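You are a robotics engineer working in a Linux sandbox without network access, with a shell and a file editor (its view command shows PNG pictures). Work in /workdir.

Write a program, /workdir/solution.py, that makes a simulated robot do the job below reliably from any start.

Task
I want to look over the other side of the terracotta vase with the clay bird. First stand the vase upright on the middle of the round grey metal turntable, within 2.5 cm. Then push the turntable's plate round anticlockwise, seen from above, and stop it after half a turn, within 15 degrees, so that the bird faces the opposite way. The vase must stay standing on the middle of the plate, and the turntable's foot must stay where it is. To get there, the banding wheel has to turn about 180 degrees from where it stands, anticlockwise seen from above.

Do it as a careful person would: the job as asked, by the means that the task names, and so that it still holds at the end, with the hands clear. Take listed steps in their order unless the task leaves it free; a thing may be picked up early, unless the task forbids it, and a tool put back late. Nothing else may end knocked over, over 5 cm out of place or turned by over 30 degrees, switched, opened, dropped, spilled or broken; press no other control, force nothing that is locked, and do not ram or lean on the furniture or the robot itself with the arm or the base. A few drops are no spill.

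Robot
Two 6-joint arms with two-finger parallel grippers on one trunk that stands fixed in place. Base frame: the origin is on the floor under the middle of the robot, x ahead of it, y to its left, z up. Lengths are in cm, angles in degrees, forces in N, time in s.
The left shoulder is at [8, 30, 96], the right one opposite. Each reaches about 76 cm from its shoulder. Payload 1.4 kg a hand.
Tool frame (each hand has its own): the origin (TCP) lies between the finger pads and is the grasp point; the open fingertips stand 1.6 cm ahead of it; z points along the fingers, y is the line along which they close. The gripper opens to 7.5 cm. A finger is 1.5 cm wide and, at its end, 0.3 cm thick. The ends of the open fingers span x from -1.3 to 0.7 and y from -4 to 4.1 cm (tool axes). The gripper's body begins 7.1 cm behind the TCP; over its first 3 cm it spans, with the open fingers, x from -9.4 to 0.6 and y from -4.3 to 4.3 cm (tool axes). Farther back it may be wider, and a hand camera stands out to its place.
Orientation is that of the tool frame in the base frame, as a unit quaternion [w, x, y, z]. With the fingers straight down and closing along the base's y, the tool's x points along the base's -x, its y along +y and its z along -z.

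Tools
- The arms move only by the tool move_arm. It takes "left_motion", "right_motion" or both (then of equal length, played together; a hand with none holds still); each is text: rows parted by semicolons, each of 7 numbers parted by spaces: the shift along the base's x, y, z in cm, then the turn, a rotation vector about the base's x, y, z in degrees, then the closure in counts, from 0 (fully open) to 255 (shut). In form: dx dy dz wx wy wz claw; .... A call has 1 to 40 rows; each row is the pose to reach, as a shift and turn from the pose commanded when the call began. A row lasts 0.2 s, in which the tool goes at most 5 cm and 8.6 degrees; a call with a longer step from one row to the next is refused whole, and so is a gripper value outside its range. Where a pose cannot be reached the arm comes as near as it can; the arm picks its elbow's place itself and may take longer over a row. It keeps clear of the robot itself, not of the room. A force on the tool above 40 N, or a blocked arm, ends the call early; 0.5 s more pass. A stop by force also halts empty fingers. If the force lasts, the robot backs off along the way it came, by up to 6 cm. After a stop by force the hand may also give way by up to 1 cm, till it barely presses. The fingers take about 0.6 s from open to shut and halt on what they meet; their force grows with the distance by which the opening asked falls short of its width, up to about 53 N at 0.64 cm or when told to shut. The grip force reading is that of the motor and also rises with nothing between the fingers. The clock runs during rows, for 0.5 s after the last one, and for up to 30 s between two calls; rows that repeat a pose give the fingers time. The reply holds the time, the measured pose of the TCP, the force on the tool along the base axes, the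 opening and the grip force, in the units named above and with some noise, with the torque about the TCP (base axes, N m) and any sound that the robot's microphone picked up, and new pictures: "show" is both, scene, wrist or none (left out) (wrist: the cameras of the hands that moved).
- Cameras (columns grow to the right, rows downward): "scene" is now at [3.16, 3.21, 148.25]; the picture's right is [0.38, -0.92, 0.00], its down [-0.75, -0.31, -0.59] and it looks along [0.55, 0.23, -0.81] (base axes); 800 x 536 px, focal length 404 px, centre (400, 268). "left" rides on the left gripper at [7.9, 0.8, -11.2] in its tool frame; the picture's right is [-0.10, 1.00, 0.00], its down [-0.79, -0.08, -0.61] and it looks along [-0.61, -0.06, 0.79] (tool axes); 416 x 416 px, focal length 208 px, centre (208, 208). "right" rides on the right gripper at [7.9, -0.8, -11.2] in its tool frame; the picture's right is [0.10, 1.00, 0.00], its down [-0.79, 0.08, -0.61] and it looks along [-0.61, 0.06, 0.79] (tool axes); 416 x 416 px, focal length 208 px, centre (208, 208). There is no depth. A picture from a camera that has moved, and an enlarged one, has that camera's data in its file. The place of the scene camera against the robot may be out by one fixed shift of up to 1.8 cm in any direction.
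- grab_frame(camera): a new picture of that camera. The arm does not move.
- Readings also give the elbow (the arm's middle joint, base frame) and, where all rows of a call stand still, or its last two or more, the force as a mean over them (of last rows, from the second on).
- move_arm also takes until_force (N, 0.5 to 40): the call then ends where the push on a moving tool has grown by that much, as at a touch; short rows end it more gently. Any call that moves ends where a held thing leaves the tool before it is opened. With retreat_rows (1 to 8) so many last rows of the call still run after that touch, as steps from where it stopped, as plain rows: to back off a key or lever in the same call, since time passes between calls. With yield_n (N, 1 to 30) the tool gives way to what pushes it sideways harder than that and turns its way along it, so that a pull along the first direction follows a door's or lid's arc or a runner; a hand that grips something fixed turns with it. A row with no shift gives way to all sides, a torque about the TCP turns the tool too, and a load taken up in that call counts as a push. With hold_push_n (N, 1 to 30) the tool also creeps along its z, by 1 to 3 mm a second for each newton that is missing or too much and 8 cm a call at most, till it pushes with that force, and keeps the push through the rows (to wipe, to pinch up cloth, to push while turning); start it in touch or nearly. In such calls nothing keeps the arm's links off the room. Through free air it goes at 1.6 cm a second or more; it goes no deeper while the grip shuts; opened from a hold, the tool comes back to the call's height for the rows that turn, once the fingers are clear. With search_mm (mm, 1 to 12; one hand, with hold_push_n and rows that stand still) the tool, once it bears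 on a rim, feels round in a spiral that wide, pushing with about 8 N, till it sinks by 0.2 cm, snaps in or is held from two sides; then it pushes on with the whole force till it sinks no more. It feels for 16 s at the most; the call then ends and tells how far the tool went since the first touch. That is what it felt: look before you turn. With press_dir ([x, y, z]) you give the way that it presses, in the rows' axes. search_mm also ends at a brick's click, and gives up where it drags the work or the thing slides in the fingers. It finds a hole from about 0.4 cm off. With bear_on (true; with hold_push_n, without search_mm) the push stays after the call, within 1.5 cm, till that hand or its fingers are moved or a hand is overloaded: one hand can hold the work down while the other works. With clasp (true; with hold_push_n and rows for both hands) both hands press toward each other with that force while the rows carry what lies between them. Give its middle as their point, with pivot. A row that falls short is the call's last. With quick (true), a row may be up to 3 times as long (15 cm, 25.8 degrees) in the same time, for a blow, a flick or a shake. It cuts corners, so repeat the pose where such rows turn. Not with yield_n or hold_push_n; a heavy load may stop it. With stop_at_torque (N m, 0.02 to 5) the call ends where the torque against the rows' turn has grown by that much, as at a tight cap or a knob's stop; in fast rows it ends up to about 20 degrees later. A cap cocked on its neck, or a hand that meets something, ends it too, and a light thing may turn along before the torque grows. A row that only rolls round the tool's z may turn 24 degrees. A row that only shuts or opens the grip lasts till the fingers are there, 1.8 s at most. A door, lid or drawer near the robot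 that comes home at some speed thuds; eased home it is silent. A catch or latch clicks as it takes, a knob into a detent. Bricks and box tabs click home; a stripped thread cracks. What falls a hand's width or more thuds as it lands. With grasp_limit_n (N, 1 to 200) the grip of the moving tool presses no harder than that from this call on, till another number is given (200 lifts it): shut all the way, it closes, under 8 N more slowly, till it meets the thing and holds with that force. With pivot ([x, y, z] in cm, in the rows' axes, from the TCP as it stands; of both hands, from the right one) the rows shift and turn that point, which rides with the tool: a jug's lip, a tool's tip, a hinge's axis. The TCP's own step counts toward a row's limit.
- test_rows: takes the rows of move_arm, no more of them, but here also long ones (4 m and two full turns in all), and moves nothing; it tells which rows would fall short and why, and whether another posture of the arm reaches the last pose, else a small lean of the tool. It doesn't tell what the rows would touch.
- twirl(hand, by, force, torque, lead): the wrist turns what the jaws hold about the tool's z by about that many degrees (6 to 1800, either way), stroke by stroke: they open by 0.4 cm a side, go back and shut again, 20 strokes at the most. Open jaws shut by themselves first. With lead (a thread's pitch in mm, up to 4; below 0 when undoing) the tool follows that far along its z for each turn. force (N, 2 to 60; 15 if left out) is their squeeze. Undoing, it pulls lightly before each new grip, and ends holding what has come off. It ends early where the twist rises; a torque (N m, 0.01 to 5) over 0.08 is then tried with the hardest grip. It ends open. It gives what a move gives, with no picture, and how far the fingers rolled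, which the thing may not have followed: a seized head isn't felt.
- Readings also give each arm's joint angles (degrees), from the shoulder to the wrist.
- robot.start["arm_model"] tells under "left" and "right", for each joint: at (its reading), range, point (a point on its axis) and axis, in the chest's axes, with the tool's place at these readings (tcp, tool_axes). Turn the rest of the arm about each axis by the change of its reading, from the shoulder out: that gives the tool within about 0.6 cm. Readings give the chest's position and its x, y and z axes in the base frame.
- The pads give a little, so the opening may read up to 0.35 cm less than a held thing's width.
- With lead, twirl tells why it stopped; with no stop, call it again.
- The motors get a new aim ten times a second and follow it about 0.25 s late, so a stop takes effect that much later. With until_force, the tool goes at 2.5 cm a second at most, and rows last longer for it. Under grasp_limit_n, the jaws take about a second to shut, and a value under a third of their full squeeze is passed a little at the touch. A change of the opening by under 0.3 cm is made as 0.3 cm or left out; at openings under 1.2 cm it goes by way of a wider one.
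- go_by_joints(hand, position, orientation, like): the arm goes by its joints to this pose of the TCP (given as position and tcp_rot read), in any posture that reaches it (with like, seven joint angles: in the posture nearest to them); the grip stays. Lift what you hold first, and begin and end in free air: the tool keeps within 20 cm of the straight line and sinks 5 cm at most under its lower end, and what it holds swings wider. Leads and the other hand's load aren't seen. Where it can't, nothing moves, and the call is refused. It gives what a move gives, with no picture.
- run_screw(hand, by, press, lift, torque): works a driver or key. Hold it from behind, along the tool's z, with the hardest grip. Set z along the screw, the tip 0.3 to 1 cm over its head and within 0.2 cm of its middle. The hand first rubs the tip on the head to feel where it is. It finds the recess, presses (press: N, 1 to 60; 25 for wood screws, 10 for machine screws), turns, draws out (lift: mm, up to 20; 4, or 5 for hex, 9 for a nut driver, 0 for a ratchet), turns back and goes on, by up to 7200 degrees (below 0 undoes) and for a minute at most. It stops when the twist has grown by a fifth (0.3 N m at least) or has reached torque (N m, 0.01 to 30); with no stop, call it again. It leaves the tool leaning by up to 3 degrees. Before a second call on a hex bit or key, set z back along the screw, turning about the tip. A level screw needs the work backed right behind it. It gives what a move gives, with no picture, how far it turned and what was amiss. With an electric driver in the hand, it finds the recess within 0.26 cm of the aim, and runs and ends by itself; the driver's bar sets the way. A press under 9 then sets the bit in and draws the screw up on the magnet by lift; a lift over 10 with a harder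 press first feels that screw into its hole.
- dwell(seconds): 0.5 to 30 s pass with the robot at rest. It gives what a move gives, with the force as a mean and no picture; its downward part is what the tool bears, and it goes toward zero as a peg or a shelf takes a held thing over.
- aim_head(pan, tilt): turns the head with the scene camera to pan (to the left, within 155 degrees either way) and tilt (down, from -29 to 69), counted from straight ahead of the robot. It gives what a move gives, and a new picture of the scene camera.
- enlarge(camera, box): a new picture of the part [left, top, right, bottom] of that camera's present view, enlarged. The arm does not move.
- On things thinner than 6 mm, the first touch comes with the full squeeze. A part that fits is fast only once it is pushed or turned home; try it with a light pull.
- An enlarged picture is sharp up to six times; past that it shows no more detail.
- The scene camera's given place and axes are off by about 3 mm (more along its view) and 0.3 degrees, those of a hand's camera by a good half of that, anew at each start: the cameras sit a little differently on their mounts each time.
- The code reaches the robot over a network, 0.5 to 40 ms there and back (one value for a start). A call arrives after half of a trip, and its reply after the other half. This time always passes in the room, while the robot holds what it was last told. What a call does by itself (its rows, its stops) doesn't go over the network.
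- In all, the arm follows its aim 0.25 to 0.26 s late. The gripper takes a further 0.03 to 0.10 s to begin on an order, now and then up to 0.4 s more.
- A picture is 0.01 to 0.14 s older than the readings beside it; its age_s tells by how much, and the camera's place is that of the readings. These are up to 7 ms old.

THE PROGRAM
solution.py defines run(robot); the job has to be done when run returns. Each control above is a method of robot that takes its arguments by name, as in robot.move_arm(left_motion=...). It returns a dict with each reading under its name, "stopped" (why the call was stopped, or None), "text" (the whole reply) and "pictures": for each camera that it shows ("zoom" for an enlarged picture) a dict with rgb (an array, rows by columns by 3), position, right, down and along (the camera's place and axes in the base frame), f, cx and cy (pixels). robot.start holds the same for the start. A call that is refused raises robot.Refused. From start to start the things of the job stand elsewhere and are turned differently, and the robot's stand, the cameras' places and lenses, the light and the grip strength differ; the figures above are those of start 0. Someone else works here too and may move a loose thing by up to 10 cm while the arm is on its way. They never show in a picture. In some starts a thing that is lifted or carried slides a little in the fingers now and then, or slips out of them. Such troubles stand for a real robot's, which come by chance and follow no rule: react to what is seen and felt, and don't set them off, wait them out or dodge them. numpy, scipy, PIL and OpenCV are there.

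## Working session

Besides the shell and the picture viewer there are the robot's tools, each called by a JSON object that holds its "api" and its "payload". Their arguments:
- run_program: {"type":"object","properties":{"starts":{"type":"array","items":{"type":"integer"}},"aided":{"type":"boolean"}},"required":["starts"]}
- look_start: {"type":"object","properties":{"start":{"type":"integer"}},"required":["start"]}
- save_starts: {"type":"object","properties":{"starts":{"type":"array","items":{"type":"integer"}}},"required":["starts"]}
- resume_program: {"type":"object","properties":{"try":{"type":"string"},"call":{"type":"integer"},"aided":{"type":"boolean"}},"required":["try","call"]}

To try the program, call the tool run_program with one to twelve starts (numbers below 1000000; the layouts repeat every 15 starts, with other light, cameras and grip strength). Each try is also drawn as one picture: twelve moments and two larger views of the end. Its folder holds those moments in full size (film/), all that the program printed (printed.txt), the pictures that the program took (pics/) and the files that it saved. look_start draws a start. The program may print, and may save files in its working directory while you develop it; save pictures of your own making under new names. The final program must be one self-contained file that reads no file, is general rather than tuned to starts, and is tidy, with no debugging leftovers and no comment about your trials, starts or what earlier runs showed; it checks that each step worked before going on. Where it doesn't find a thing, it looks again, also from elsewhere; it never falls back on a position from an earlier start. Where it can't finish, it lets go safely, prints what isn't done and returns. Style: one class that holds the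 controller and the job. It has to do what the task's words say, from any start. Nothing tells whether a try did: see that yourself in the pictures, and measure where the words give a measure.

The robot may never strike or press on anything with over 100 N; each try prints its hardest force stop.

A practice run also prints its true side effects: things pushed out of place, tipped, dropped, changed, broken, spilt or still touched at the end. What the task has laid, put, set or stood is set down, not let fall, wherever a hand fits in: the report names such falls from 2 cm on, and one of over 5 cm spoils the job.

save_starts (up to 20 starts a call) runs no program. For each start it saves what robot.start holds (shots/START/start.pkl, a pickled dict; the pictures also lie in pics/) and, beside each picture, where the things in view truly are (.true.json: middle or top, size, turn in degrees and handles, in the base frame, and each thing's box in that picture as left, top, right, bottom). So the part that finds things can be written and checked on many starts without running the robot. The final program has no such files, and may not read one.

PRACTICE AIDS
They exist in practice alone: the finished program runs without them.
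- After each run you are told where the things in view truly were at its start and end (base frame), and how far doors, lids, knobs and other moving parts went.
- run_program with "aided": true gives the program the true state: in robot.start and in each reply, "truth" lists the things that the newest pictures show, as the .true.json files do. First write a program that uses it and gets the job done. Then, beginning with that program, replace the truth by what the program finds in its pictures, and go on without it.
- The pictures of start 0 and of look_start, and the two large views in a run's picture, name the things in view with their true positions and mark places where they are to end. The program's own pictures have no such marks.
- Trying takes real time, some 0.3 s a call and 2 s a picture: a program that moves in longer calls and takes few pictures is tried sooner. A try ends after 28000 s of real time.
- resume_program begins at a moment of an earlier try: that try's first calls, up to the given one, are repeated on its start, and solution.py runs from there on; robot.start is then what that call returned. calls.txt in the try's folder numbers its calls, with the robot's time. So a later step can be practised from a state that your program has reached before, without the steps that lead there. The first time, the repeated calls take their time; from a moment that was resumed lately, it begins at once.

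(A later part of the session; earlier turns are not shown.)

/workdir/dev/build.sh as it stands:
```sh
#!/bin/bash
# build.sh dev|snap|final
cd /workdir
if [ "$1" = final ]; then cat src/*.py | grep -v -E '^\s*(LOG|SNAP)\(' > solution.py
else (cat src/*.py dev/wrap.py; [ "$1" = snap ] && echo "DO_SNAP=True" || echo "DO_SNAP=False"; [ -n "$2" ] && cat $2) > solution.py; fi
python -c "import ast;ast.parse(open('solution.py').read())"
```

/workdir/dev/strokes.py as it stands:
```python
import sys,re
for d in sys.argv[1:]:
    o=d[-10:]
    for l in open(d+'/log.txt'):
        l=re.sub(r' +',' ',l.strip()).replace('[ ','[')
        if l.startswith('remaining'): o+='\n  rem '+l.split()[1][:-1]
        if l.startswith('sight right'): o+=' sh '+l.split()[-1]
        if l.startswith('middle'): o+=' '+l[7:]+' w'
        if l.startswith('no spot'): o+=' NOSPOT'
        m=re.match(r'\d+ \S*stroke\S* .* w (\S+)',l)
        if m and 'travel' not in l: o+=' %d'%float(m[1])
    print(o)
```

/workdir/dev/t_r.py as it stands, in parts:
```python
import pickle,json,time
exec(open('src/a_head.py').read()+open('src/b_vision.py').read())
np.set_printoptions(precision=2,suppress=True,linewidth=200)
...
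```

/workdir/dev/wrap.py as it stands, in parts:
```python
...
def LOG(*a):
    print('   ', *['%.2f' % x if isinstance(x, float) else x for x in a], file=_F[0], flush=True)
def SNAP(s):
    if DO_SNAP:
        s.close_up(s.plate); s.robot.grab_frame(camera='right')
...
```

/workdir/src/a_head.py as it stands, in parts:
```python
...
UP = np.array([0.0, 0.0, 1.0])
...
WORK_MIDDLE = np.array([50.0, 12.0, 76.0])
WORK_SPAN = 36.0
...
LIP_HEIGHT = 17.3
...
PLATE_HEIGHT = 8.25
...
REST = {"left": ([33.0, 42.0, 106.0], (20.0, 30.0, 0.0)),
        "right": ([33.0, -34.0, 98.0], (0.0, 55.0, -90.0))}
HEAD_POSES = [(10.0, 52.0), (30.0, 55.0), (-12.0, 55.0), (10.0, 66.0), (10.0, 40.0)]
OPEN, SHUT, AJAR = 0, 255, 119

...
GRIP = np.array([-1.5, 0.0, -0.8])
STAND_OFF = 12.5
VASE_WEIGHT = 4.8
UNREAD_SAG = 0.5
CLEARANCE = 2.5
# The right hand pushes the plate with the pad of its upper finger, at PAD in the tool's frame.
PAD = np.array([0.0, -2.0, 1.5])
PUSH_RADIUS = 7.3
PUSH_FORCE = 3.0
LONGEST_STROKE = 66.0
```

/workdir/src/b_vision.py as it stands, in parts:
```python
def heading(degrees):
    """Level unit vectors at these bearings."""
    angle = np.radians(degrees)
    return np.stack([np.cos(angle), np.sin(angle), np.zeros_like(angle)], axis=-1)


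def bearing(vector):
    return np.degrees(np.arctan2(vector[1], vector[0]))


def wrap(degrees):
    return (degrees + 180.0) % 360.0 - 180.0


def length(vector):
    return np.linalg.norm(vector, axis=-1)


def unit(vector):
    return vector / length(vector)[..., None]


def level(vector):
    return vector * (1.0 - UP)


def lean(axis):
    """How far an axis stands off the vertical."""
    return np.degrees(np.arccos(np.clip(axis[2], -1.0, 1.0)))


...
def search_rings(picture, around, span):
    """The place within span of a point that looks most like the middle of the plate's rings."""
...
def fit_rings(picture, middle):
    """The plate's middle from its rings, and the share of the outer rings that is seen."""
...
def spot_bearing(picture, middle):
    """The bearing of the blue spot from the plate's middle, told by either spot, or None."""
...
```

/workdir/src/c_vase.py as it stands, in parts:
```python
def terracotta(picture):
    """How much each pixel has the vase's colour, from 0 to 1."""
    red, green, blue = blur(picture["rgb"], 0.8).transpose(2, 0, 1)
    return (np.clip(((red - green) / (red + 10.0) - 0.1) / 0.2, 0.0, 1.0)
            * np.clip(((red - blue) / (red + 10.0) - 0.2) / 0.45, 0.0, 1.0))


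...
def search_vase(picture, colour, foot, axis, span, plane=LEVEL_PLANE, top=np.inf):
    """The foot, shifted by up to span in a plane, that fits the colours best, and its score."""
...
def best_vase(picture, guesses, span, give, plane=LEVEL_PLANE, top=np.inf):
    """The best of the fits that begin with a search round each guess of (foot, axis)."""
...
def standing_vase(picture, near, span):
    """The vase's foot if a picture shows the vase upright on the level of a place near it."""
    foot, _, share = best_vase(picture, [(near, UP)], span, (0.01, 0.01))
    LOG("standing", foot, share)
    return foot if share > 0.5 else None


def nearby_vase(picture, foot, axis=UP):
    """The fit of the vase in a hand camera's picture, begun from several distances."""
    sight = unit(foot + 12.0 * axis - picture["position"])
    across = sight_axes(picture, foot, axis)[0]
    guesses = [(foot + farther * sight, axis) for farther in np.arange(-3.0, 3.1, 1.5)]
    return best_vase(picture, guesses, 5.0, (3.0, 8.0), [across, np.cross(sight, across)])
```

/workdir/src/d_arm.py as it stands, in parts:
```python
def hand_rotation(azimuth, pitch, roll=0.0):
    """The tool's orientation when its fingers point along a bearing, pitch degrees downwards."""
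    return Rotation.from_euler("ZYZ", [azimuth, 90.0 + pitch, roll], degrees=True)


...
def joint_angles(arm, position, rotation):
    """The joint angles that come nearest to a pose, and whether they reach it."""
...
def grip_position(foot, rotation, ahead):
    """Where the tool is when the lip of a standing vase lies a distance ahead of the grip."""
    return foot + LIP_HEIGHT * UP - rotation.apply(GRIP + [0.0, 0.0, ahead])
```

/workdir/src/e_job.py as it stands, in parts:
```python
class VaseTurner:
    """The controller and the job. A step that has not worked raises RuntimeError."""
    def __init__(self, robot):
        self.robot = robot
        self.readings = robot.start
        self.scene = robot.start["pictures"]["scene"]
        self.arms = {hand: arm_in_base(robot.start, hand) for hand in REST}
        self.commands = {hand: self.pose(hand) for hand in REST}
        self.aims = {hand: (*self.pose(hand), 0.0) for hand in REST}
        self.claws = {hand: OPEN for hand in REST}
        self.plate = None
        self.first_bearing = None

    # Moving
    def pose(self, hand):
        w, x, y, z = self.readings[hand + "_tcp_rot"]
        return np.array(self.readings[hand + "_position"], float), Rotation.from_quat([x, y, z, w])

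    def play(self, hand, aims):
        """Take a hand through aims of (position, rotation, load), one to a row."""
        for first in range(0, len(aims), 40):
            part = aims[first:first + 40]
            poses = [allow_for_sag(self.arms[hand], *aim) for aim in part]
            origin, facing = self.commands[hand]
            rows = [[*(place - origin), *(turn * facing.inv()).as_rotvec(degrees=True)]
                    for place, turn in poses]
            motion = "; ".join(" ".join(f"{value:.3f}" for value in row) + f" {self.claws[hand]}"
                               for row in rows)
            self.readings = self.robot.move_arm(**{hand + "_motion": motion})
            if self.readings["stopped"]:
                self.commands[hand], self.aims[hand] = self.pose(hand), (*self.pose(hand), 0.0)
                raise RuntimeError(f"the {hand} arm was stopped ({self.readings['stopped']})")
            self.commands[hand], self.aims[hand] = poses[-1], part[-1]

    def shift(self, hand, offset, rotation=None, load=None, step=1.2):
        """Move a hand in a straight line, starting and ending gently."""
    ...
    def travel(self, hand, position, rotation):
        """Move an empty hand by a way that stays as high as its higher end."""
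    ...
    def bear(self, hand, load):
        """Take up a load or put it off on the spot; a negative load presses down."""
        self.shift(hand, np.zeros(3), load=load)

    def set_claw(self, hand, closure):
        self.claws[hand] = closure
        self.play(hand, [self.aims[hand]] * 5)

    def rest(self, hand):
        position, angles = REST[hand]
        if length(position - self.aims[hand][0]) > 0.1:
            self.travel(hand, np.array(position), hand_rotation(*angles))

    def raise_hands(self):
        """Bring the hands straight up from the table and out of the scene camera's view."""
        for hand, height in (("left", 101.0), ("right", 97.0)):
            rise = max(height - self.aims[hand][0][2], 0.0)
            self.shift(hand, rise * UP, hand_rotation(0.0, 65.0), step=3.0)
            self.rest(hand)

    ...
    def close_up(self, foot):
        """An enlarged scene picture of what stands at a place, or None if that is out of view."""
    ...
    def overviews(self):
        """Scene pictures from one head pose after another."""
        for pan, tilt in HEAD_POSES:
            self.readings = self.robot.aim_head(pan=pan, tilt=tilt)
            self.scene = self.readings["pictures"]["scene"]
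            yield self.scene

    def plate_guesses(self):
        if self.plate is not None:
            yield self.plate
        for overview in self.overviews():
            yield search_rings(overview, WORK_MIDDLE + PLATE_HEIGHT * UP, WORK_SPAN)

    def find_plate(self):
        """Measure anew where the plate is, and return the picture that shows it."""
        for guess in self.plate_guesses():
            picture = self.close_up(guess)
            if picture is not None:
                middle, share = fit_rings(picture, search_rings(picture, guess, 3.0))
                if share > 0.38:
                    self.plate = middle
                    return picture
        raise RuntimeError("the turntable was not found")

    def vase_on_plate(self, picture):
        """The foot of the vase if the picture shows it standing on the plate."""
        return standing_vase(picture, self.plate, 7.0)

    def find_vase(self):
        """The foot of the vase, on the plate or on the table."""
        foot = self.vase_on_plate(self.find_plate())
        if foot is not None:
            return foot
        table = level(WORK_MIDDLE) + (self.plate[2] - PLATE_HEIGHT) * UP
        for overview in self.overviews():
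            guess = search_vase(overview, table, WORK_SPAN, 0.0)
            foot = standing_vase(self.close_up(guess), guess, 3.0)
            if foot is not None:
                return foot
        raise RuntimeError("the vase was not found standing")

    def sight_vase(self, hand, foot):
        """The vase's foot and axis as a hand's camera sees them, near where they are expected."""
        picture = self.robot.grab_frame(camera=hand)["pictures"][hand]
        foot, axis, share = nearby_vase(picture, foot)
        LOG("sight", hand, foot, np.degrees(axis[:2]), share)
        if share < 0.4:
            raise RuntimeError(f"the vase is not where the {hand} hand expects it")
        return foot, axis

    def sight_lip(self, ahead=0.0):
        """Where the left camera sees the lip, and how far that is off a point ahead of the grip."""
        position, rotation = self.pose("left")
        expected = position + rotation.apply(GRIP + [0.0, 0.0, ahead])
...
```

```bash
cd /workdir && sed -i 's/np.arange(-3.0, 3.1, 1.5)/np.arange(-4.5, 4.6, 1.5)/' src/c_vase.py && python - <<'E'
s=open('src/a_head.py').read()
s=s.replace('STAND_OFF = 12.5','GRIP_FORCE = 25.0\nSTAND_OFF = 11.0').replace('0, 255, 119','0, 255, 51').replace('[0.0, -2.0, 1.5]','[0.0, -3.0, 1.5]').replace('[33.0, -34.0, 98.0]','[33.0, -34.0, 99.0]').replace('PUSH_RADIUS = 7.3','PUSH_RADIUS = 7.5')
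s=s.rstrip()+'''

# What counts as done: the vase's distance from the middle, and the turn that is still missing.
CENTRED = 1.8
TURNED = 4.5


'''
open('src/a_head.py','w').write(s)
s=open('src/e_job.py').read()
s=s.replace('''        self.first_bearing = None
''','''        self.spot_zero = None
        self.turned = 0.0
        self.goal = None
        self.hang = None
''')
s=s.replace('''self.robot.move_arm(**{hand + "_motion": motion})''','''self.robot.move_arm(**{hand + "_motion": motion},
                                                grasp_limit_n=GRIP_FORCE)''')
a=s.index('    def find_plate(self):')
s=s[:a]+'''    def find_plate(self):
        """Measure anew where the plate is, and return the picture that shows it."""
        for guess in self.plate_guesses():
            picture = self.close_up(guess)
            if picture is None:
                continue
            middle, share = fit_rings(picture, search_rings(picture, guess, 3.0))
            if share > 0.38:
                moved = self.plate is None or length(middle - self.plate) > 1.2
                self.plate = middle
                if moved:
                    LOG("plate at", middle, share)
                    self.spot_zero = None
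                    self.measure_turn(picture)
                return picture
        raise RuntimeError("the turntable was not found")

    def measure_turn(self, picture):
        """Correct the reckoned turn by the plate's spots; tell whether one of them was seen."""
        spot = spot_bearing(picture, self.plate)
        if spot is None:
            return False
        if self.spot_zero is None:
            self.spot_zero = spot - self.turned
        self.turned += wrap(spot - self.spot_zero - self.turned)
        return True

    def find_vase(self):
        """The foot of the vase on the table."""
        table = level(WORK_MIDDLE) + (self.plate[2] - PLATE_HEIGHT) * UP
        for overview in self.overviews():
            guess, _ = search_vase(overview, terracotta(overview), table, UP, WORK_SPAN)
            picture = self.close_up(guess)
            foot = None if picture is None else standing_vase(picture, guess, 3.0)
            if foot is not None:
                return foot
        raise RuntimeError("the vase was not found")

    def sight_vase(self, hand, foot):
        """The vase's foot and axis as a hand's camera sees them, near where they are expected."""
        picture = self.robot.grab_frame(camera=hand)["pictures"][hand]
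        foot, axis, share = nearby_vase(picture, foot)
        LOG("sight", hand, foot, np.degrees(axis[:2]), share)
        if share < 0.48:
            raise RuntimeError(f"the vase is not where the {hand} hand expects it")
        return foot, axis

    def sight_lip(self, ahead=0.0):
        """Where the left camera sees the lip, and how far that is off a point ahead of the grip."""
        position, rotation = self.pose("left")
        expected = position + rotation.apply(GRIP + [0.0, 0.0, ahead])
        foot, axis = self.sight_vase("left", expected - LIP_HEIGHT * UP)
        lip = foot + LIP_HEIGHT * axis
        LOG("lip in tool", ahead, rotation.inv().apply(lip - expected))
        return lip, lip - expected

    def sight_over_plate(self, foot):
        """The held vase's foot and axis from its lower part, which the hand leaves in view."""
        foot, axis, share = best_vase(self.find_plate(), [(foot, UP)], 8.0, (0.3, 8.0), top=11.0)
        LOG("down", foot - self.plate, np.degrees(axis[:2]), share)
        return (foot, axis) if share > 0.35 else None

    # Standing the vase on the plate

    def holding(self):
        return self.claws["left"] == SHUT and 2.5 < self.readings["left_finger_gap"] < 6.8

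    def grip_rotation(self, foot):
        """An orientation of the left hand that serves both for taking and for placing the vase."""
        arm = self.arms["left"]
        azimuth = bearing(unit(level(np.array([foot, self.plate]) - arm["point"][0])).sum(axis=0))
        height = self.plate[2] + 7.0
        stations = [(foot, 0.0), (foot, STAND_OFF), (level(foot) + height * UP, 0.0),
                    (level(self.plate) + height * UP, 0.0)]
        for swing in (0.0, -20.0, 20.0, -40.0):
            for pitch in (30.0, 38.0, 22.0):
                rotation = hand_rotation(azimuth + swing, pitch)
                if all(joint_angles(arm, grip_position(place, rotation, ahead), rotation)[1]
                       for place, ahead in stations):
                    LOG("grip", azimuth, swing, pitch)
                    return rotation
        raise RuntimeError("the vase or the turntable is out of reach")

    def line_up(self, ahead, tolerance, limit):
        """Correct the left hand till the lip lies straight ahead of its grip, at a distance."""
        for allowed in tolerance * np.linspace(1.0, 1.8, 7):
            _, error = self.sight_lip(ahead)
            if length(error) > limit:
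                raise RuntimeError("the vase has moved")
            across = error @ self.pose("left")[1].apply([0.0, 1.0, 0.0])
            if abs(across) < allowed and length(error) < 2.0 * allowed:
                return
            self.shift("left", error)
        raise RuntimeError("the fingers did not line up with the vase's lip")

    def grasp(self):
        """Go in from the stand-off by stages, and pinch the lip."""
        forward = self.aims["left"][1].apply([0.0, 0.0, 1.0])
        self.line_up(STAND_OFF, 0.8, 6.0)
        self.shift("left", (STAND_OFF - 5.0) * forward)
        self.line_up(5.0, 0.3, 3.0)
        self.shift("left", 5.0 * forward)
        self.line_up(0.0, 0.3, 2.5)
        self.set_claw("left", SHUT)
        if not self.holding():
            raise RuntimeError("the fingers did not close on the vase")

    def held_lip(self):
        if not self.holding():
            raise RuntimeError("the vase has slipped out of the fingers")
        return self.sight_lip()[0]

    def lift(self, foot):
        """Lift the vase from where it stands till it clears the plate; return where its foot is."""
        lip = self.held_lip()
        self.bear("left", VASE_WEIGHT)
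        rise = np.zeros(3)
        for _ in range(4):
            lack = self.plate[2] + CLEARANCE - foot[2] - rise[2]
            if lack < 0.7:
                return foot + rise
            self.shift("left", lack * UP, step=0.9)
            rise = self.held_lip() - lip - UNREAD_SAG * UP
        raise RuntimeError("the vase did not come up")

    def carry(self, foot):
        """Bring the lifted vase upright over the middle of the plate; return where its foot is."""
        self.find_plate()
        lip, axis = self.held_lip(), UP
        for _ in range(6):
            righting = Rotation.from_rotvec(np.cross(axis, UP))
            arm = self.aims["left"][0] - foot
            self.shift("left", level(self.plate - foot) + righting.apply(arm) - arm,
                       righting * self.aims["left"][1])
            before, lip = lip, self.held_lip()
            foot = foot + lip - before
            foot, axis = self.sight_over_plate(foot) or (foot, UP)
            if lean(axis) < 2.5:
                axis = UP
                if length(level(foot - self.plate)) < 0.7:
                    break
        return foot

    def set_down(self, foot):
        """Lower the vase till the plate bears it; return where its foot is."""
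        self.shift("left", (self.plate[2] - foot[2]) * UP, step=0.4)
        self.bear("left", 0.0)
        if self.pose("left")[0][2] < self.aims["left"][0][2] - 2.0:
            raise RuntimeError("the plate did not take the vase's weight")
        foot = level(foot) + self.plate[2] * UP
        return (self.sight_over_plate(foot) or (foot, UP))[0]

    def put_back(self, position, rotation):
        """Stand the held vase where it was taken from."""
        self.bear("left", VASE_WEIGHT)
        self.shift("left", CLEARANCE * UP)
        self.shift("left", level(position - self.aims["left"][0]), rotation)
        self.shift("left", position - self.aims["left"][0], step=0.6)
        self.bear("left", 0.0)

    def release(self):
        """Open the fingers and centre them on the lip, so that they leave without brushing it."""
        self.set_claw("left", OPEN)
        across = self.aims["left"][1].apply([0.0, 1.0, 0.0])
        for _ in range(3):
            error = self.sight_lip()[1] @ across
            if abs(error) < 0.45:
                break
            self.shift("left", error * across + 0.5 * UP)

    def withdraw(self):
        if self.claws["left"] != OPEN:
            self.set_claw("left", OPEN)
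        self.shift("left", 7.0 * UP)
        self.rest("left")

    def stand_vase(self, foot):
        rotation = self.grip_rotation(foot)
        self.travel("left", grip_position(foot, rotation, STAND_OFF), rotation)
        self.grasp()
        self.taken_at = self.aims["left"][:2]
        for _ in range(3):
            foot = self.set_down(self.carry(self.lift(foot)))
            if length(level(foot - self.plate)) < CENTRED:
                self.release()
                return
        raise RuntimeError("the vase did not come down on the middle of the plate")

    # Turning the plate

    def stroke(self, foot, angle):
        """Lay a finger's pad on the plate and push it round by an angle."""
        near = bearing(self.arms["right"]["point"][0] - self.plate)
        rotation = hand_rotation(near + 180.0, 55.0, -90.0)
        lookout = self.plate + 13.0 * heading(near) + 15.0 * UP - rotation.apply(PAD)
        self.claws["right"] = AJAR
        self.travel("right", lookout, rotation)
        seen, axis = self.sight_vase("right", foot)
        pad = self.pad()
        middle = pad + Rotation.from_rotvec(np.cross(axis, UP)).apply(seen - pad) + self.plate - foot
        LOG("middle", middle - self.plate)
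        outward = heading(near + angle * np.linspace(-0.5, 0.5, int(abs(angle) / 3.0) + 3))
        arc = middle + (PUSH_RADIUS + 0.4 * (foot - self.plate) @ outward[0]) * outward
        self.shift("right", arc[0] + 4.0 * UP - pad, step=2.0)
        self.shift("right", arc[0] + 2.0 * UP - self.pad())
        self.shift("right", arc[0] - self.pad(), step=0.5)
        self.bear("right", -PUSH_FORCE)
        LOG("pad", self.pad() - arc[0])
        SNAP(self)
        offset = self.aims["right"][0] - arc[0]
        self.play("right", [(place + offset, rotation, -PUSH_FORCE) for place in arc[1:]])
        self.turned += angle
        SNAP(self)
        self.bear("right", 0.0)
        self.shift("right", 3.0 * UP, step=0.7)
        self.shift("right", lookout - self.aims["right"][0], step=2.0)

    def next_step(self):
        """Look at the wheel and do what is due; tell whether the job was found done."""
        picture = self.find_plate()
        measured = self.measure_turn(picture)
        foot = standing_vase(picture, self.plate, 7.0)
        if foot is None or length(foot - self.plate) > CENTRED:
            self.stand_vase(self.find_vase() if foot is None else foot)
            return False
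        if self.goal is None:
            self.goal = 180.0 + np.clip(0.5 * self.turned, -7.0, 7.0)
        missing = self.goal - self.turned
        LOG("remaining", missing, measured, foot - self.plate)
        if abs(missing) > TURNED:
            self.stroke(foot, np.clip(missing, -LONGEST_STROKE, LONGEST_STROKE))
            return False
        return True

    def clear_hands(self):
        if self.holding():
            self.put_back(*self.taken_at)
        if length(REST["left"][0] - self.aims["left"][0]) > 0.1:
            self.withdraw()
        self.rest("right")

    def run(self):
        self.raise_hands()
        for _ in range(16):
            try:
                if self.next_step():
                    return
            except RuntimeError as trouble:
                print(str(trouble)[:80])
                LOG("SETBACK", trouble)
            self.clear_hands()


def run(robot):
    VaseTurner(robot).run()
'''
open('src/e_job.py','w').write(s)
E
cat > dev/summ.py <<'E'
import sys,re,pickle,numpy as np
for d in sys.argv[1:]:
    L=pickle.load(open(d+'/log.pkl','rb')); V=[e for e in L if 'bird vase' in e['T'] and 'banding wheel' in e['T']]
    txt=open(d+'/log.txt').read(); o=[d[5:]]
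    if V:
        y0=V[0]['T']['bird vase']['yaw']; wr=lambda a:(a+180)%360-180
        for k,e in enumerate(V):
            if 'left_motion' in e['kw'] and re.search('set_down|release|withdraw.shift',e['tag']):
                v=e['T']['bird vase']; o.append('%s:y%d,t%d,w%d'%(re.search('set_down|release|withdraw',e['tag'])[0][0],wr(v['yaw']-y0),v['tilt'],e['T']['banding wheel']['now']))
            if k:
                for n,key in (('bird vase','centre'),('banding wheel','centre')):
                    dd=np.linalg.norm(np.array(e['T'][n][key])-V[k-1]['T'][n][key])
                    if dd>1.5 and (n!='bird vase' or not re.search('lift|carry|set_down|stroke',e['tag'])): o.append('MOVED %s %.1f@%s'%(n[:4],dd,e['tag']))
        T=V[-1]['T']; o.append('| off %.1f w%.0f y%d'%(np.linalg.norm(np.array(T['bird vase']['centre'][:2])-T['banding wheel']['centre'][:2]),T['banding wheel']['now'],(T['bird vase']['yaw']-y0)%360))
    o.append('rem '+' '.join('%d'%float(x) for x in re.findall(r'remaining (\S+)',txt)))
    for k in ('sight left','sight right','down'): o.append('%.2f'%min([float(x) for x in re.findall(k+r' .* (\S+)\n',txt)]+[9]))
    print(*o)
E
dev/build.sh dev
```

```text
(no output)
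```

{"api": "run_program", "payload": {"starts": [29,39,45,46,47,48,49,51,53,55], "aided": true}}

```text
start 29: the program ran to its end; ended at 66 s after 52 calls; force stops 0; side effects: none; picture: runs/014_start29/film.png
truly, at the start (base frame, cm): bird vase middle [61.6, 32.5, 84.4], turned 174.0 degrees; banding wheel plate top [47.9, -3.5, 83.9], turned -51.0 degrees; banding wheel middle [47.9, -3.5, 83.2], turned to -0.0 degrees (shut 0.0, open 360.0); clay ball middle [39.6, 35.4, 76.9]; banding wheel stand middle [47.9, -3.5, 78.5], turned -51.0 degrees; clay tub lid middle [62.0, 55.4, 80.8], turned -41.0 degrees; clay tub middle [62.0, 55.4, 78.3], turned -41.0 degrees; right table drawer middle [68.2, -25.7, 67.2], slid to 0.0 (shut 0.0, open 25.0); rolled clay beak middle [69.3, 8.1, 76.4]; round rolling board middle [71.1, 9.9, 75.9], turned -51.0 degrees; small round clay cutter middle [18.0, 62.3, 76.6], turned -51.0 degrees; needle tool middle [79.1, -9.8, 76.2], turned 45.0 degrees; kingfisher sketch middle [80.3, 43.1, 75.7], its own corners [[67.6, 41.2, 75.7], [77.8, 30.5, 75.7], [93.0, 45.1, 75.7], [82.7, 55.7, 75.7]], 100% lying open
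truly, at the end (base frame, cm): bird vase middle [48.5, -3.2, 92.6], turned 172.0 degrees; banding wheel middle [47.9, -3.5, 83.2], turned to 2.1 degrees (shut 0.0, open 360.0); banding wheel stand middle [47.9, -3.5, 78.5], turned -51.0 degrees; clay ball middle [39.6, 35.4, 76.9]; small round clay cutter middle [18.0, 62.3, 76.6], turned -51.0 degrees; fan rotor middle [47.8, 77.3, 102.2], turned to 0.0 degrees (shut 0.0, open 180.0); clay tub lid middle [62.0, 55.4, 80.8], turned -41.0 degrees; clay tub middle [62.0, 55.4, 78.3], turned -41.0 degrees; large round clay cutter middle [25.0, 71.1, 76.6], turned -51.0 degrees
truly, parts that move: banding wheel turns from 0 (shut) to 360 (open) degrees: -0 at the start, -0 to 2.1 on the way, 2.1 at the end; right table drawer slides from 0 (shut) to 250 (open) mm: 0 at the start, 0 to 0 on the way, 0 at the end; fan rotor turns from 0 (shut) to 180 (open) degrees: 0 at the start, 0 to 0 on the way, 0 at the end
, line 697, in run
    if self.next_step():
       ~~~~~~~~~~~~~~^^
  File "solution.py", line 682, in next_step
    self.stroke(foot, np.clip(missing, -LONGEST_STROKE, LONGEST_STROKE))
    ~~~~~~~~~~~^^^^^^^^^^^^^^^^^^^^^^^^^^^^^^^^^^^^^^^^^^^^^^^^^^^^^^^^^
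  File "solution.py", line 650, in stroke
    pad = self.pad()
          ^^^^^^^^
AttributeError: 'VaseTurner' object has no attribute 'pad'

start 39: the program ran to its end; ended at 61 s after 45 calls; force stops 0; side effects: none; picture: runs/014_start39/film.png
truly, at the start (base frame, cm): bird vase middle [60.4, 24.1, 85.4], turned 93.0 degrees; banding wheel plate top [51.9, -8.1, 84.9], turned -51.0 degrees; banding wheel middle [51.9, -8.1, 84.3], turned to -0.0 degrees (shut 0.0, open 360.0); clay ball middle [43.4, 30.8, 77.9]; banding wheel stand middle [51.9, -8.1, 79.6], turned -51.0 degrees; clay tub lid middle [65.7, 50.9, 81.8], turned -41.0 degrees; clay tub middle [65.7, 50.9, 79.3], turned -41.0 degrees; small round clay cutter middle [21.6, 57.5, 77.7], turned -51.0 degrees; right table drawer middle [72.3, -30.1, 68.3], slid to 0.0 (shut 0.0, open 25.0); large round clay cutter middle [28.5, 66.4, 77.7], turned -51.0 degrees; round rolling board middle [75.0, 5.5, 76.9], turned -51.0 degrees
truly, at the end (base frame, cm): bird vase middle [53.0, -8.3, 93.6], turned 92.0 degrees; banding wheel middle [51.9, -8.1, 84.3], turned to -2.9 degrees (shut 0.0, open 360.0); banding wheel stand middle [51.9, -8.1, 79.6], turned -51.0 degrees; clay ball middle [43.4, 30.8, 77.9]; small round clay cutter middle [21.6, 57.5, 77.7], turned -51.0 degrees; fan rotor middle [51.3, 72.7, 103.2], turned to 0.0 degrees (shut 0.0, open 180.0); large round clay cutter middle [28.5, 66.4, 77.7], turned -51.0 degrees; clay tub lid middle [65.7, 50.9, 81.8], turned -41.0 degrees; clay tub middle [65.7, 50.9, 79.3], turned -41.0 degrees; desk fan middle [53.2, 76.5, 96.6], turned -27.0 degrees
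truly, parts that move: banding wheel turns from 0 (shut) to 360 (open) degrees: -0 at the start, -2.9 to 2 on the way, -2.9 at the end; right table drawer slides from 0 (shut) to 250 (open) mm: 0 at the start, 0 to 0 on the way, 0 at the end; fan rotor turns from 0 (shut) to 180 (open) degrees: 0 at the start, 0 to 0 on the way, 0 at the end
, line 697, in run
    if self.next_step():
       ~~~~~~~~~~~~~~^^
  File "solution.py", line 682, in next_step
    self.stroke(foot, np.clip(missing, -LONGEST_STROKE, LONGEST_STROKE))
    ~~~~~~~~~~~^^^^^^^^^^^^^^^^^^^^^^^^^^^^^^^^^^^^^^^^^^^^^^^^^^^^^^^^^
  File "solution.py", line 650, in stroke
    pad = self.pad()
          ^^^^^^^^
AttributeError: 'VaseTurner' object has no attribute 'pad'

start 45: the program ran to its end; ended at 60 s after 46 calls; force stops 0; side effects: none; picture: runs/014_start45/film.png
truly, at the start (base frame, cm): bird vase middle [49.1, 28.3, 84.0], turned 146.0 degrees; banding wheel plate top [46.8, -1.1, 83.5], turned -51.0 degrees; banding wheel middle [46.8, -1.1, 82.9], turned to -0.0 degrees (shut 0.0, open 360.0); clay ball middle [38.2, 37.7, 76.5]; banding wheel stand middle [46.8, -1.1, 78.2], turned -51.0 degrees; right table drawer middle [67.3, -23.1, 66.9], slid to 0.0 (shut 0.0, open 25.0); clay tub lid middle [60.5, 57.9, 80.4], turned -41.0 degrees; rolled clay beak middle [68.1, 10.6, 76.0]; clay tub middle [60.5, 57.9, 77.9], turned -41.0 degrees; round rolling board middle [69.9, 12.5, 75.5], turned -51.0 degrees; small round clay cutter middle [16.4, 64.4, 76.3], turned -51.0 degrees; needle tool middle [78.1, -7.1, 75.8], turned 45.0 degrees; kingfisher sketch middle [78.8, 45.8, 75.3], its own corners [[66.1, 43.7, 75.3], [76.5, 33.2, 75.3], [91.5, 47.8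, 75.3], [81.2, 58.4, 75.3]], 100% lying open
truly, at the end (base frame, cm): bird vase middle [47.4, -0.7, 92.2], turned 146.0 degrees; banding wheel middle [46.8, -1.1, 82.9], turned to -0.8 degrees (shut 0.0, open 360.0); banding wheel stand middle [46.8, -1.1, 78.2], turned -51.0 degrees; clay ball middle [38.2, 37.7, 76.5]; clay tub lid middle [60.5, 57.9, 80.4], turned -41.0 degrees; small round clay cutter middle [16.4, 64.4, 76.3], turned -51.0 degrees; fan rotor middle [46.0, 79.7, 101.8], turned to 0.0 degrees (shut 0.0, open 180.0); clay tub middle [60.5, 57.9, 77.9], turned -41.0 degrees; large round clay cutter middle [23.3, 73.3, 76.3], turned -51.0 degrees
truly, parts that move: banding wheel turns from 0 (shut) to 360 (open) degrees: -0 at the start, -0.8 to -0 on the way, -0.8 at the end; right table drawer slides from 0 (shut) to 250 (open) mm: 0 at the start, 0 to 0 on the way, 0 at the end; fan rotor turns from 0 (shut) to 180 (open) degrees: 0 at the start, 0 to 0 on the way, 0 at the end
, line 697, in run
    if self.next_step():
       ~~~~~~~~~~~~~~^^
  File "solution.py", line 682, in next_step
    self.stroke(foot, np.clip(missing, -LONGEST_STROKE, LONGEST_STROKE))
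    ~~~~~~~~~~~^^^^^^^^^^^^^^^^^^^^^^^^^^^^^^^^^^^^^^^^^^^^^^^^^^^^^^^^^
  File "solution.py", line 650, in stroke
    pad = self.pad()
          ^^^^^^^^
AttributeError: 'VaseTurner' object has no attribute 'pad'

start 46: the program ran to its end; ended at 64 s after 51 calls; force stops 0; side effects: none; picture: runs/014_start46/film.png
truly, at the start (base frame, cm): bird vase middle [55.4, 35.8, 84.8], turned 166.0 degrees; banding wheel plate top [49.5, -1.8, 84.3], turned -44.0 degrees; banding wheel middle [49.5, -1.8, 83.7], turned to -0.0 degrees (shut 0.0, open 360.0); clay ball middle [36.4, 35.8, 77.3]; desk fan speed dial middle [38.2, 75.7, 80.8], turned to 0.0 degrees (shut 0.0, open 120.0); small round clay cutter middle [11.5, 59.7, 77.1], turned -44.0 degrees; clay tub lid middle [56.1, 58.4, 81.2], turned -34.0 degrees; clay tub middle [56.1, 58.4, 78.7], turned -34.0 degrees; fan rotor middle [39.2, 78.4, 102.6], turned to 0.0 degrees (shut 0.0, open 180.0); desk fan middle [40.6, 82.3, 96.0], turned -20.0 degrees; banding wheel stand middle [49.5, -1.8, 79.0], turned -44.0 degrees; right table drawer middle [72.4, -21.2, 67.7], slid to 0.0 (shut 0.0, open 25.0)
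truly, at the end (base frame, cm): bird vase middle [49.0, -0.8, 93.0], turned 161.0 degrees; banding wheel middle [49.5, -1.8, 83.7], turned to -0.2 degrees (shut 0.0, open 360.0); banding wheel stand middle [49.5, -1.8, 79.0], turned -44.0 degrees; clay ball middle [36.4, 35.8, 77.3]; fan rotor middle [39.2, 78.4, 102.6], turned to 0.0 degrees (shut 0.0, open 180.0); clay tub lid middle [56.1, 58.4, 81.2], turned -34.0 degrees; small round clay cutter middle [11.5, 59.7, 77.1], turned -44.0 degrees; clay tub middle [56.1, 58.4, 78.7], turned -34.0 degrees; large round clay cutter middle [17.4, 69.4, 77.1], turned -44.0 degrees
truly, parts that move: banding wheel turns from 0 (shut) to 360 (open) degrees: -0 at the start, -0.2 to -0 on the way, -0.2 at the end; desk fan speed dial turns from 0 (shut) to 120 (open) degrees: 0 at the start, 0 to 0 on the way, 0 at the end; fan rotor turns from 0 (shut) to 180 (open) degrees: 0 at the start, 0 to 0 on the way, 0 at the end; right table drawer slides from 0 (shut) to 250 (open) mm: 0 at the start, 0 to 0 on the way, 0 at the end
, line 697, in run
    if self.next_step():
       ~~~~~~~~~~~~~~^^
  File "solution.py", line 682, in next_step
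    self.stroke(foot, np.clip(missing, -LONGEST_STROKE, LONGEST_STROKE))
    ~~~~~~~~~~~^^^^^^^^^^^^^^^^^^^^^^^^^^^^^^^^^^^^^^^^^^^^^^^^^^^^^^^^^
  File "solution.py", line 650, in stroke
    pad = self.pad()
          ^^^^^^^^
AttributeError: 'VaseTurner' object has no attribute 'pad'

start 47: the program ran to its end; ended at 61 s after 48 calls; force stops 0; side effects: none; picture: runs/014_start47/film.png
truly, at the start (base frame, cm): bird vase middle [50.1, 31.1, 84.6], turned -58.0 degrees; banding wheel plate top [52.3, -0.3, 84.2], turned -43.0 degrees; banding wheel middle [52.3, -0.3, 83.5], turned to -0.0 degrees (shut 0.0, open 360.0); clay ball middle [38.6, 37.1, 77.1]; small round clay cutter middle [13.4, 60.7, 76.9], turned -43.0 degrees; large round clay cutter middle [19.1, 70.4, 76.9], turned -43.0 degrees; desk fan speed dial middle [39.9, 77.0, 80.6], turned to 0.0 degrees (shut 0.0, open 120.0); clay tub lid middle [58.0, 60.0, 81.0], turned -33.0 degrees; clay tub middle [58.0, 60.0, 78.5], turned -33.0 degrees; fan rotor middle [40.8, 79.7, 102.4], turned to 0.0 degrees (shut 0.0, open 180.0); desk fan middle [42.2, 83.7, 95.9], turned -19.0 degrees; banding wheel stand middle [52.3, -0.3, 78.8], turned -43.0 degrees; right table drawer middle [75.5, -19.4, 67.5], slid to 0.0 (shut 0.0, open 25.0)
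truly, at the end (base frame, cm): bird vase middle [51.2, -0.2, 92.9], turned -59.0 degrees; banding wheel middle [52.3, -0.3, 83.5], turned to -0.2 degrees (shut 0.0, open 360.0); banding wheel stand middle [52.3, -0.3, 78.8], turned -43.0 degrees; clay ball middle [38.6, 37.1, 77.1]; fan rotor middle [40.8, 79.7, 102.4], turned to 0.0 degrees (shut 0.0, open 180.0); small round clay cutter middle [13.4, 60.7, 76.9], turned -43.0 degrees; clay tub lid middle [58.0, 60.0, 81.0], turned -33.0 degrees; clay tub middle [58.0, 60.0, 78.5], turned -33.0 degrees; large round clay cutter middle [19.1, 70.4, 76.9], turned -43.0 degrees
truly, parts that move: banding wheel turns from 0 (shut) to 360 (open) degrees: -0 at the start, -0.2 to -0 on the way, -0.2 at the end; desk fan speed dial turns from 0 (shut) to 120 (open) degrees: 0 at the start, 0 to 0 on the way, 0 at the end; fan rotor turns from 0 (shut) to 180 (open) degrees: 0 at the start, 0 to 0 on the way, 0 at the end; right table drawer slides from 0 (shut) to 250 (open) mm: 0 at the start, 0 to 0 on the way, 0 at the end
, line 697, in run
    if self.next_step():
       ~~~~~~~~~~~~~~^^
  File "solution.py", line 682, in next_step
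    self.stroke(foot, np.clip(missing, -LONGEST_STROKE, LONGEST_STROKE))
    ~~~~~~~~~~~^^^^^^^^^^^^^^^^^^^^^^^^^^^^^^^^^^^^^^^^^^^^^^^^^^^^^^^^^
  File "solution.py", line 650, in stroke
    pad = self.pad()
          ^^^^^^^^
AttributeError: 'VaseTurner' object has no attribute 'pad'

start 48: the program ran to its end; ended at 62 s after 45 calls; force stops 0; side effects: none; picture: runs/014_start48/film.png
truly, at the start (base frame, cm): bird vase middle [53.6, 31.3, 85.3], turned 138.0 degrees; banding wheel plate top [46.7, -1.4, 84.8], turned -46.0 degrees; banding wheel middle [46.7, -1.4, 84.1], turned to -0.0 degrees (shut 0.0, open 360.0); clay ball middle [35.0, 36.6, 77.8]; clay tub lid middle [55.6, 58.5, 81.7], turned -36.0 degrees; desk fan speed dial middle [38.4, 76.4, 81.3], turned to 0.0 degrees (shut 0.0, open 120.0); small round clay cutter middle [11.1, 61.5, 77.5], turned -46.0 degrees; large round clay cutter middle [17.3, 70.9, 77.5], turned -46.0 degrees; clay tub middle [55.6, 58.5, 79.2], turned -36.0 degrees; fan rotor middle [39.5, 79.1, 103.1], turned to 0.0 degrees (shut 0.0, open 180.0); desk fan middle [41.0, 82.9, 96.5], turned -22.0 degrees; banding wheel stand middle [46.7, -1.4, 79.4], turned -46.0 degrees; right table drawer middle [68.9, -21.7, 68.1], slid to 0.0 (shut 0.0, open 25.0); kingfisher sketch middle [74.9, 47.9, 76.6], its own corners [[62.4, 44.8, 76.6], [73.5, 35.1, 76.6], [87.3, 50.9, 76.6], [76.2, 60.7, 76.6]], 100% lying open
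truly, at the end (base frame, cm): bird vase middle [47.1, -1.3, 93.5], turned 138.0 degrees; banding wheel middle [46.7, -1.4, 84.1], turned to 0.1 degrees (shut 0.0, open 360.0); banding wheel stand middle [46.7, -1.4, 79.4], turned -46.0 degrees; clay ball middle [35.0, 36.6, 77.8]; clay tub lid middle [55.6, 58.5, 81.7], turned -36.0 degrees; fan rotor middle [39.5, 79.1, 103.1], turned to 0.0 degrees (shut 0.0, open 180.0); clay tub middle [55.6, 58.5, 79.2], turned -36.0 degrees; small round clay cutter middle [11.1, 61.5, 77.5], turned -46.0 degrees; large round clay cutter middle [17.3, 70.9, 77.5], turned -46.0 degrees
truly, parts that move: banding wheel turns from 0 (shut) to 360 (open) degrees: -0 at the start, -0 to 0.1 on the way, 0.1 at the end; desk fan speed dial turns from 0 (shut) to 120 (open) degrees: 0 at the start, 0 to 0 on the way, 0 at the end; fan rotor turns from 0 (shut) to 180 (open) degrees: 0 at the start, 0 to 0 on the way, 0 at the end; right table drawer slides from 0 (shut) to 250 (open) mm: 0 at the start, 0 to 0 on the way, 0 at the end
, line 697, in run
    if self.next_step():
       ~~~~~~~~~~~~~~^^
  File "solution.py", line 682, in next_step
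    self.stroke(foot, np.clip(missing, -LONGEST_STROKE, LONGEST_STROKE))
    ~~~~~~~~~~~^^^^^^^^^^^^^^^^^^^^^^^^^^^^^^^^^^^^^^^^^^^^^^^^^^^^^^^^^
  File "solution.py", line 650, in stroke
    pad = self.pad()
          ^^^^^^^^
AttributeError: 'VaseTurner' object has no attribute 'pad'

start 49: the program ran to its end; ended at 67 s after 54 calls; force stops 0; side effects: none; picture: runs/014_start49/film.png
truly, at the start (base frame, cm): bird vase middle [40.4, 24.7, 83.8], turned 133.0 degrees; banding wheel plate top [40.6, -7.6, 83.4], turned -51.0 degrees; banding wheel middle [40.6, -7.6, 82.7], turned to -0.0 degrees (shut 0.0, open 360.0); clay ball middle [32.1, 31.3, 76.3]; banding wheel stand middle [40.6, -7.6, 78.0], turned -51.0 degrees; clay tub lid middle [54.4, 51.4, 80.3], turned -41.0 degrees; clay tub middle [54.4, 51.4, 77.7], turned -41.0 degrees; small round clay cutter middle [10.3, 58.0, 76.1], turned -51.0 degrees
truly, at the end (base frame, cm): bird vase middle [39.5, -7.8, 92.1], turned 129.0 degrees; banding wheel middle [40.6, -7.6, 82.7], turned to 0.7 degrees (shut 0.0, open 360.0); banding wheel stand middle [40.6, -7.6, 78.0], turned -51.0 degrees; clay ball middle [32.1, 31.3, 76.3]; fan rotor middle [40.0, 73.2, 101.6], turned to 0.0 degrees (shut 0.0, open 180.0); clay tub lid middle [54.4, 51.4, 80.3], turned -41.0 degrees; clay tub middle [54.4, 51.4, 77.7], turned -41.0 degrees; desk fan speed dial middle [38.7, 70.7, 79.9], turned to 0.0 degrees (shut 0.0, open 120.0); small round clay cutter middle [10.3, 58.0, 76.1], turned -51.0 degrees; desk fan middle [41.9, 77.0, 95.1], turned -27.0 degrees; large round clay cutter middle [17.3, 66.9, 76.1], turned -51.0 degrees; rolled clay beak middle [61.9, 4.1, 75.9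]; long needle middle [67.9, -11.8, 75.2], turned 24.0 degrees
truly, parts that move: banding wheel turns from 0 (shut) to 360 (open) degrees: -0 at the start, -0 to 0.7 on the way, 0.7 at the end; desk fan speed dial turns from 0 (shut) to 120 (open) degrees: 0 at the start, 0 to 0 on the way, 0 at the end; fan rotor turns from 0 (shut) to 180 (open) degrees: 0 at the start, 0 to 0 on the way, 0 at the end
, line 697, in run
    if self.next_step():
       ~~~~~~~~~~~~~~^^
  File "solution.py", line 682, in next_step
    self.stroke(foot, np.clip(missing, -LONGEST_STROKE, LONGEST_STROKE))
    ~~~~~~~~~~~^^^^^^^^^^^^^^^^^^^^^^^^^^^^^^^^^^^^^^^^^^^^^^^^^^^^^^^^^
  File "solution.py", line 650, in stroke
    pad = self.pad()
          ^^^^^^^^
AttributeError: 'VaseTurner' object has no attribute 'pad'

start 51: the program ran to its end; ended at 165 s after 199 calls; force stops 0; side effects: vase tipped; vase was dropped, not set down; bird vase was let fall 9 cm into its place; picture: runs/014_start51/film.png
truly, at the start (base frame, cm): bird vase middle [51.2, 32.7, 84.9], turned -170.0 degrees; banding wheel plate top [46.7, -6.2, 84.4], turned -47.0 degrees; banding wheel middle [46.7, -6.2, 83.7], turned to -0.0 degrees (shut 0.0, open 360.0); clay ball middle [35.7, 32.1, 77.4]; banding wheel stand middle [46.7, -6.2, 79.0], turned -47.0 degrees; small round clay cutter middle [12.3, 57.4, 77.1], turned -47.0 degrees; right table drawer middle [68.5, -26.8, 67.7], slid to 0.0 (shut 0.0, open 25.0); clay tub lid middle [56.7, 53.6, 81.3], turned -37.0 degrees; clay tub middle [56.7, 53.6, 78.8], turned -37.0 degrees; needle tool middle [78.3, -10.2, 76.7], turned 49.0 degrees
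truly, at the end (base frame, cm): bird vase middle [66.0, 32.5, 80.3], turned -71.0 degrees; banding wheel plate top [46.7, -6.2, 84.4], turned -47.0 degrees; banding wheel middle [46.7, -6.2, 83.7], turned to -0.0 degrees (shut 0.0, open 360.0); clay ball middle [35.7, 32.1, 77.4]; fan rotor middle [41.0, 74.5, 102.7], turned to 0.0 degrees (shut 0.0, open 180.0); clay tub lid middle [56.7, 53.6, 81.3], turned -37.0 degrees; banding wheel stand middle [46.7, -6.2, 79.0], turned -47.0 degrees; clay tub middle [56.7, 53.6, 78.8], turned -37.0 degrees; small round clay cutter middle [12.3, 57.4, 77.1], turned -47.0 degrees; large round clay cutter middle [18.6, 66.7, 77.1], turned -47.0 degrees; desk fan middle [42.6, 78.3, 96.1], turned -23.0 degrees
truly, parts that move: banding wheel turns from 0 (shut) to 360 (open) degrees: -0 at the start, -0 to -0 on the way, -0 at the end; right table drawer slides from 0 (shut) to 250 (open) mm: 0 at the start, 0 to 0 on the way, 0 at the end; fan rotor turns from 0 (shut) to 180 (open) degrees: 0 at the start, 0 to 0 on the way, 0 at the end; desk fan speed dial turns from 0 (shut) to 120 (open) degrees: 0 at the start, 0 to 0 on the way, 0 at the end
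the left arm was stopped (stopped in row 11 (left hand): the held thing left the
the vase was not found
the vase was not found
the vase was not found
the vase was not found
the vase was not found
the vase was not found
the vase was not found
the vase was not found
the vase was not found
the vase was not found
the vase was not found
the vase was not found
the vase was not found
the vase was not found
the vase was not found

start 53: the program ran to its end; ended at 109 s after 80 calls; force stops 0; side effects: none; picture: runs/014_start53/film.png
truly, at the start (base frame, cm): bird vase middle [49.0, 20.0, 84.9], turned 121.0 degrees; banding wheel plate top [49.3, -1.7, 84.5], turned -43.0 degrees; banding wheel middle [49.3, -1.7, 83.8], turned to -0.0 degrees (shut 0.0, open 360.0); clay ball middle [35.9, 35.8, 77.4]; banding wheel stand middle [49.3, -1.7, 79.1], turned -43.0 degrees; clay tub lid middle [55.4, 58.6, 81.4], turned -33.0 degrees; clay tub middle [55.4, 58.6, 78.8], turned -33.0 degrees; round rolling board middle [70.5, 14.8, 76.5], turned -43.0 degrees; right table drawer middle [72.5, -20.9, 67.8], slid to 0.0 (shut 0.0, open 25.0); kingfisher sketch middle [75.1, 48.9, 76.3], its own corners [[62.8, 45.3, 76.2], [74.4, 36.1, 76.3], [87.5, 52.5, 76.2], [75.9, 61.7, 76.3]], 100% lying open
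truly, at the end (base frame, cm): bird vase middle [49.5, -1.7, 93.2], turned 115.0 degrees; banding wheel middle [49.3, -1.7, 83.8], turned to 0.0 degrees (shut 0.0, open 360.0); banding wheel stand middle [49.3, -1.7, 79.1], turned -43.0 degrees; clay ball middle [35.9, 35.8, 77.4]; clay tub lid middle [55.4, 58.6, 81.4], turned -33.0 degrees; fan rotor middle [38.3, 78.4, 102.7], turned to 0.0 degrees (shut 0.0, open 180.0); clay tub middle [55.4, 58.6, 78.8], turned -33.0 degrees; small round clay cutter middle [10.8, 59.4, 77.2], turned -43.0 degrees; large round clay cutter middle [16.6, 69.2, 77.2], turned -43.0 degrees; desk fan middle [39.7, 82.3, 96.2], turned -19.0 degrees
truly, parts that move: banding wheel turns from 0 (shut) to 360 (open) degrees: -0 at the start, -0 to -0 on the way, 0 at the end; right table drawer slides from 0 (shut) to 250 (open) mm: 0 at the start, 0 to 0 on the way, 0 at the end; fan rotor turns from 0 (shut) to 180 (open) degrees: 0 at the start, 0 to 0 on the way, 0 at the end
the left arm was stopped (stopped in row 10 (left hand): the held thing left the
the left arm was stopped (stopped in row 8 (left hand): the held thing left the 
, line 697, in run
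    if self.next_step():
       ~~~~~~~~~~~~~~^^
  File "solution.py", line 682, in next_step
    self.stroke(foot, np.clip(missing, -LONGEST_STROKE, LONGEST_STROKE))
    ~~~~~~~~~~~^^^^^^^^^^^^^^^^^^^^^^^^^^^^^^^^^^^^^^^^^^^^^^^^^^^^^^^^^
  File "solution.py", line 650, in stroke
    pad = self.pad()
          ^^^^^^^^
AttributeError: 'VaseTurner' object has no attribute 'pad'

start 55: the program ran to its end; ended at 177 s after 130 calls; force stops 0; side effects: none; picture: runs/014_start55/film.png
truly, at the start (base frame, cm): bird vase middle [42.5, 17.1, 84.2], turned 14.0 degrees; banding wheel plate top [46.4, -1.3, 83.7], turned -44.0 degrees; banding wheel middle [46.4, -1.3, 83.0], turned to -0.0 degrees (shut 0.0, open 360.0); clay ball middle [33.2, 36.2, 76.7]; banding wheel stand middle [46.4, -1.3, 78.3], turned -44.0 degrees; clay tub lid middle [52.8, 59.0, 80.6], turned -34.0 degrees; clay tub middle [52.8, 59.0, 78.1], turned -34.0 degrees; round rolling board middle [67.6, 15.0, 75.7], turned -44.0 degrees; right table drawer middle [69.4, -20.6, 67.0], slid to 0.0 (shut 0.0, open 25.0); kingfisher sketch middle [72.5, 49.1, 75.5], its own corners [[60.2, 45.6, 75.5], [71.7, 36.3, 75.5], [84.9, 52.7, 75.5], [73.3, 61.9, 75.5]], 100% lying open
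truly, at the end (base frame, cm): bird vase middle [46.7, -1.7, 92.4], turned 36.0 degrees; banding wheel middle [46.4, -1.3, 83.0], turned to 0.1 degrees (shut 0.0, open 360.0); banding wheel stand middle [46.4, -1.3, 78.3], turned -44.0 degrees; clay ball middle [33.2, 36.2, 76.7]; clay tub lid middle [52.8, 59.0, 80.6], turned -34.0 degrees; fan rotor middle [35.9, 78.8, 102.0], turned to 0.0 degrees (shut 0.0, open 180.0); clay tub middle [52.8, 59.0, 78.1], turned -34.0 degrees; small round clay cutter middle [8.3, 60.1, 76.4], turned -44.0 degrees; desk fan speed dial middle [34.9, 76.2, 80.2], turned to 0.0 degrees (shut 0.0, open 120.0); large round clay cutter middle [14.1, 69.8, 76.4], turned -44.0 degrees
truly, parts that move: banding wheel turns from 0 (shut) to 360 (open) degrees: -0 at the start, -0 to 0.2 on the way, 0.1 at the end; right table drawer slides from 0 (shut) to 250 (open) mm: 0 at the start, 0 to 0 on the way, 0 at the end; fan rotor turns from 0 (shut) to 180 (open) degrees: 0 at the start, 0 to 0 on the way, 0 at the end; desk fan speed dial turns from 0 (shut) to 120 (open) degrees: 0 at the start, 0 to 0 on the way, 0 at the end
the left arm was stopped (stopped in row 8 (left hand): the held thing left the 
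the left arm was stopped (stopped in row 7 (left hand): the held thing left the 
the left arm was stopped (stopped in row 5 (left hand): the held thing left the 
, line 697, in run
    if self.next_step():
       ~~~~~~~~~~~~~~^^
  File "solution.py", line 682, in next_step
    self.stroke(foot, np.clip(missing, -LONGEST_STROKE, LONGEST_STROKE))
    ~~~~~~~~~~~^^^^^^^^^^^^^^^^^^^^^^^^^^^^^^^^^^^^^^^^^^^^^^^^^^^^^^^^^
  File "solution.py", line 650, in stroke
    pad = self.pad()
          ^^^^^^^^
AttributeError: 'VaseTurner' object has no attribute 'pad'
```

```bash
cd /workdir && python dev/summ.py runs/014_*; python dev/strokes.py runs/014_* | grep -v -E 'rem \S+$'
```

```text
014_start29 s:y-2,t1,w0 s:y-2,t1,w2 r:y-2,t0,w2 w:y-2,t0,w2 | off 0.7 w2 y358 rem 178 0.76 0.97 0.74
014_start39 s:y0,t3,w2 s:y0,t2,w-2 r:y-1,t0,w-2 w:y-1,t0,w-2 | off 1.1 w-3 y359 rem 181 0.78 0.85 0.90
014_start45 s:y0,t2,w0 s:y0,t2,w0 r:y0,t0,w0 w:y0,t0,w0 | off 0.7 w-1 y0 rem 180 0.70 0.82 0.67
014_start46 s:y-4,t2,w0 s:y-5,t1,w0 r:y-5,t0,w0 w:y-5,t0,w0 | off 1.1 w-0 y355 rem 179 0.73 0.83 0.72
014_start47 s:y0,t3,w0 s:y-1,t1,w0 r:y-1,t0,w0 w:y-1,t0,w0 | off 1.1 w-0 y359 rem 179 0.70 0.66 0.65
014_start48 s:y-1,t2,w0 s:y-1,t2,w0 r:y0,t0,w0 w:y0,t0,w0 | off 0.4 w0 y0 rem 179 0.76 0.82 0.62
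014_start49 s:y-3,t5,w0 s:y-6,t7,w0 r:y-4,t0,w0 r:y-4,t0,w0 r:y-4,t0,w0 w:y-4,t0,w0 | off 1.1 w1 y356 rem 179 0.70 0.69 0.69
014_start51 w:y99,t91,w0 | off 43.2 w-0 y99 rem  0.71 9.00 9.00
014_start53 w:y-4,t0,w0 w:y-6,t0,w0 s:y-6,t1,w0 s:y-6,t1,w0 r:y-6,t0,w0 w:y-6,t0,w0 | off 0.2 w0 y354 rem 179 0.78 0.92 0.77
014_start55 MOVED bird 1.8@clear_hands.withdraw.set_claw w:y23,t4,w0 MOVED bird 1.7@clear_hands.withdraw.shift w:y23,t0,w0 w:y23,t0,w0 s:y22,t2,w0 s:y22,t1,w0 r:y22,t0,w0 w:y22,t0,w0 | off 0.5 w0 y22 rem 179 0.73 0.77 0.71
14_start29
  rem 178.7 sh 0.97
14_start39
  rem 181.2 sh 0.85
14_start45
  rem 180.0 sh 0.82
14_start46
  rem 179.7 sh 0.83
14_start47
  rem 179.7 sh 0.66
14_start48
  rem 179.7 sh 0.82
14_start49
  rem 179.5 sh 0.69
14_start51
14_start53
  rem 179.7 sh 0.92
14_start55
  rem 179.7 sh 0.77
```

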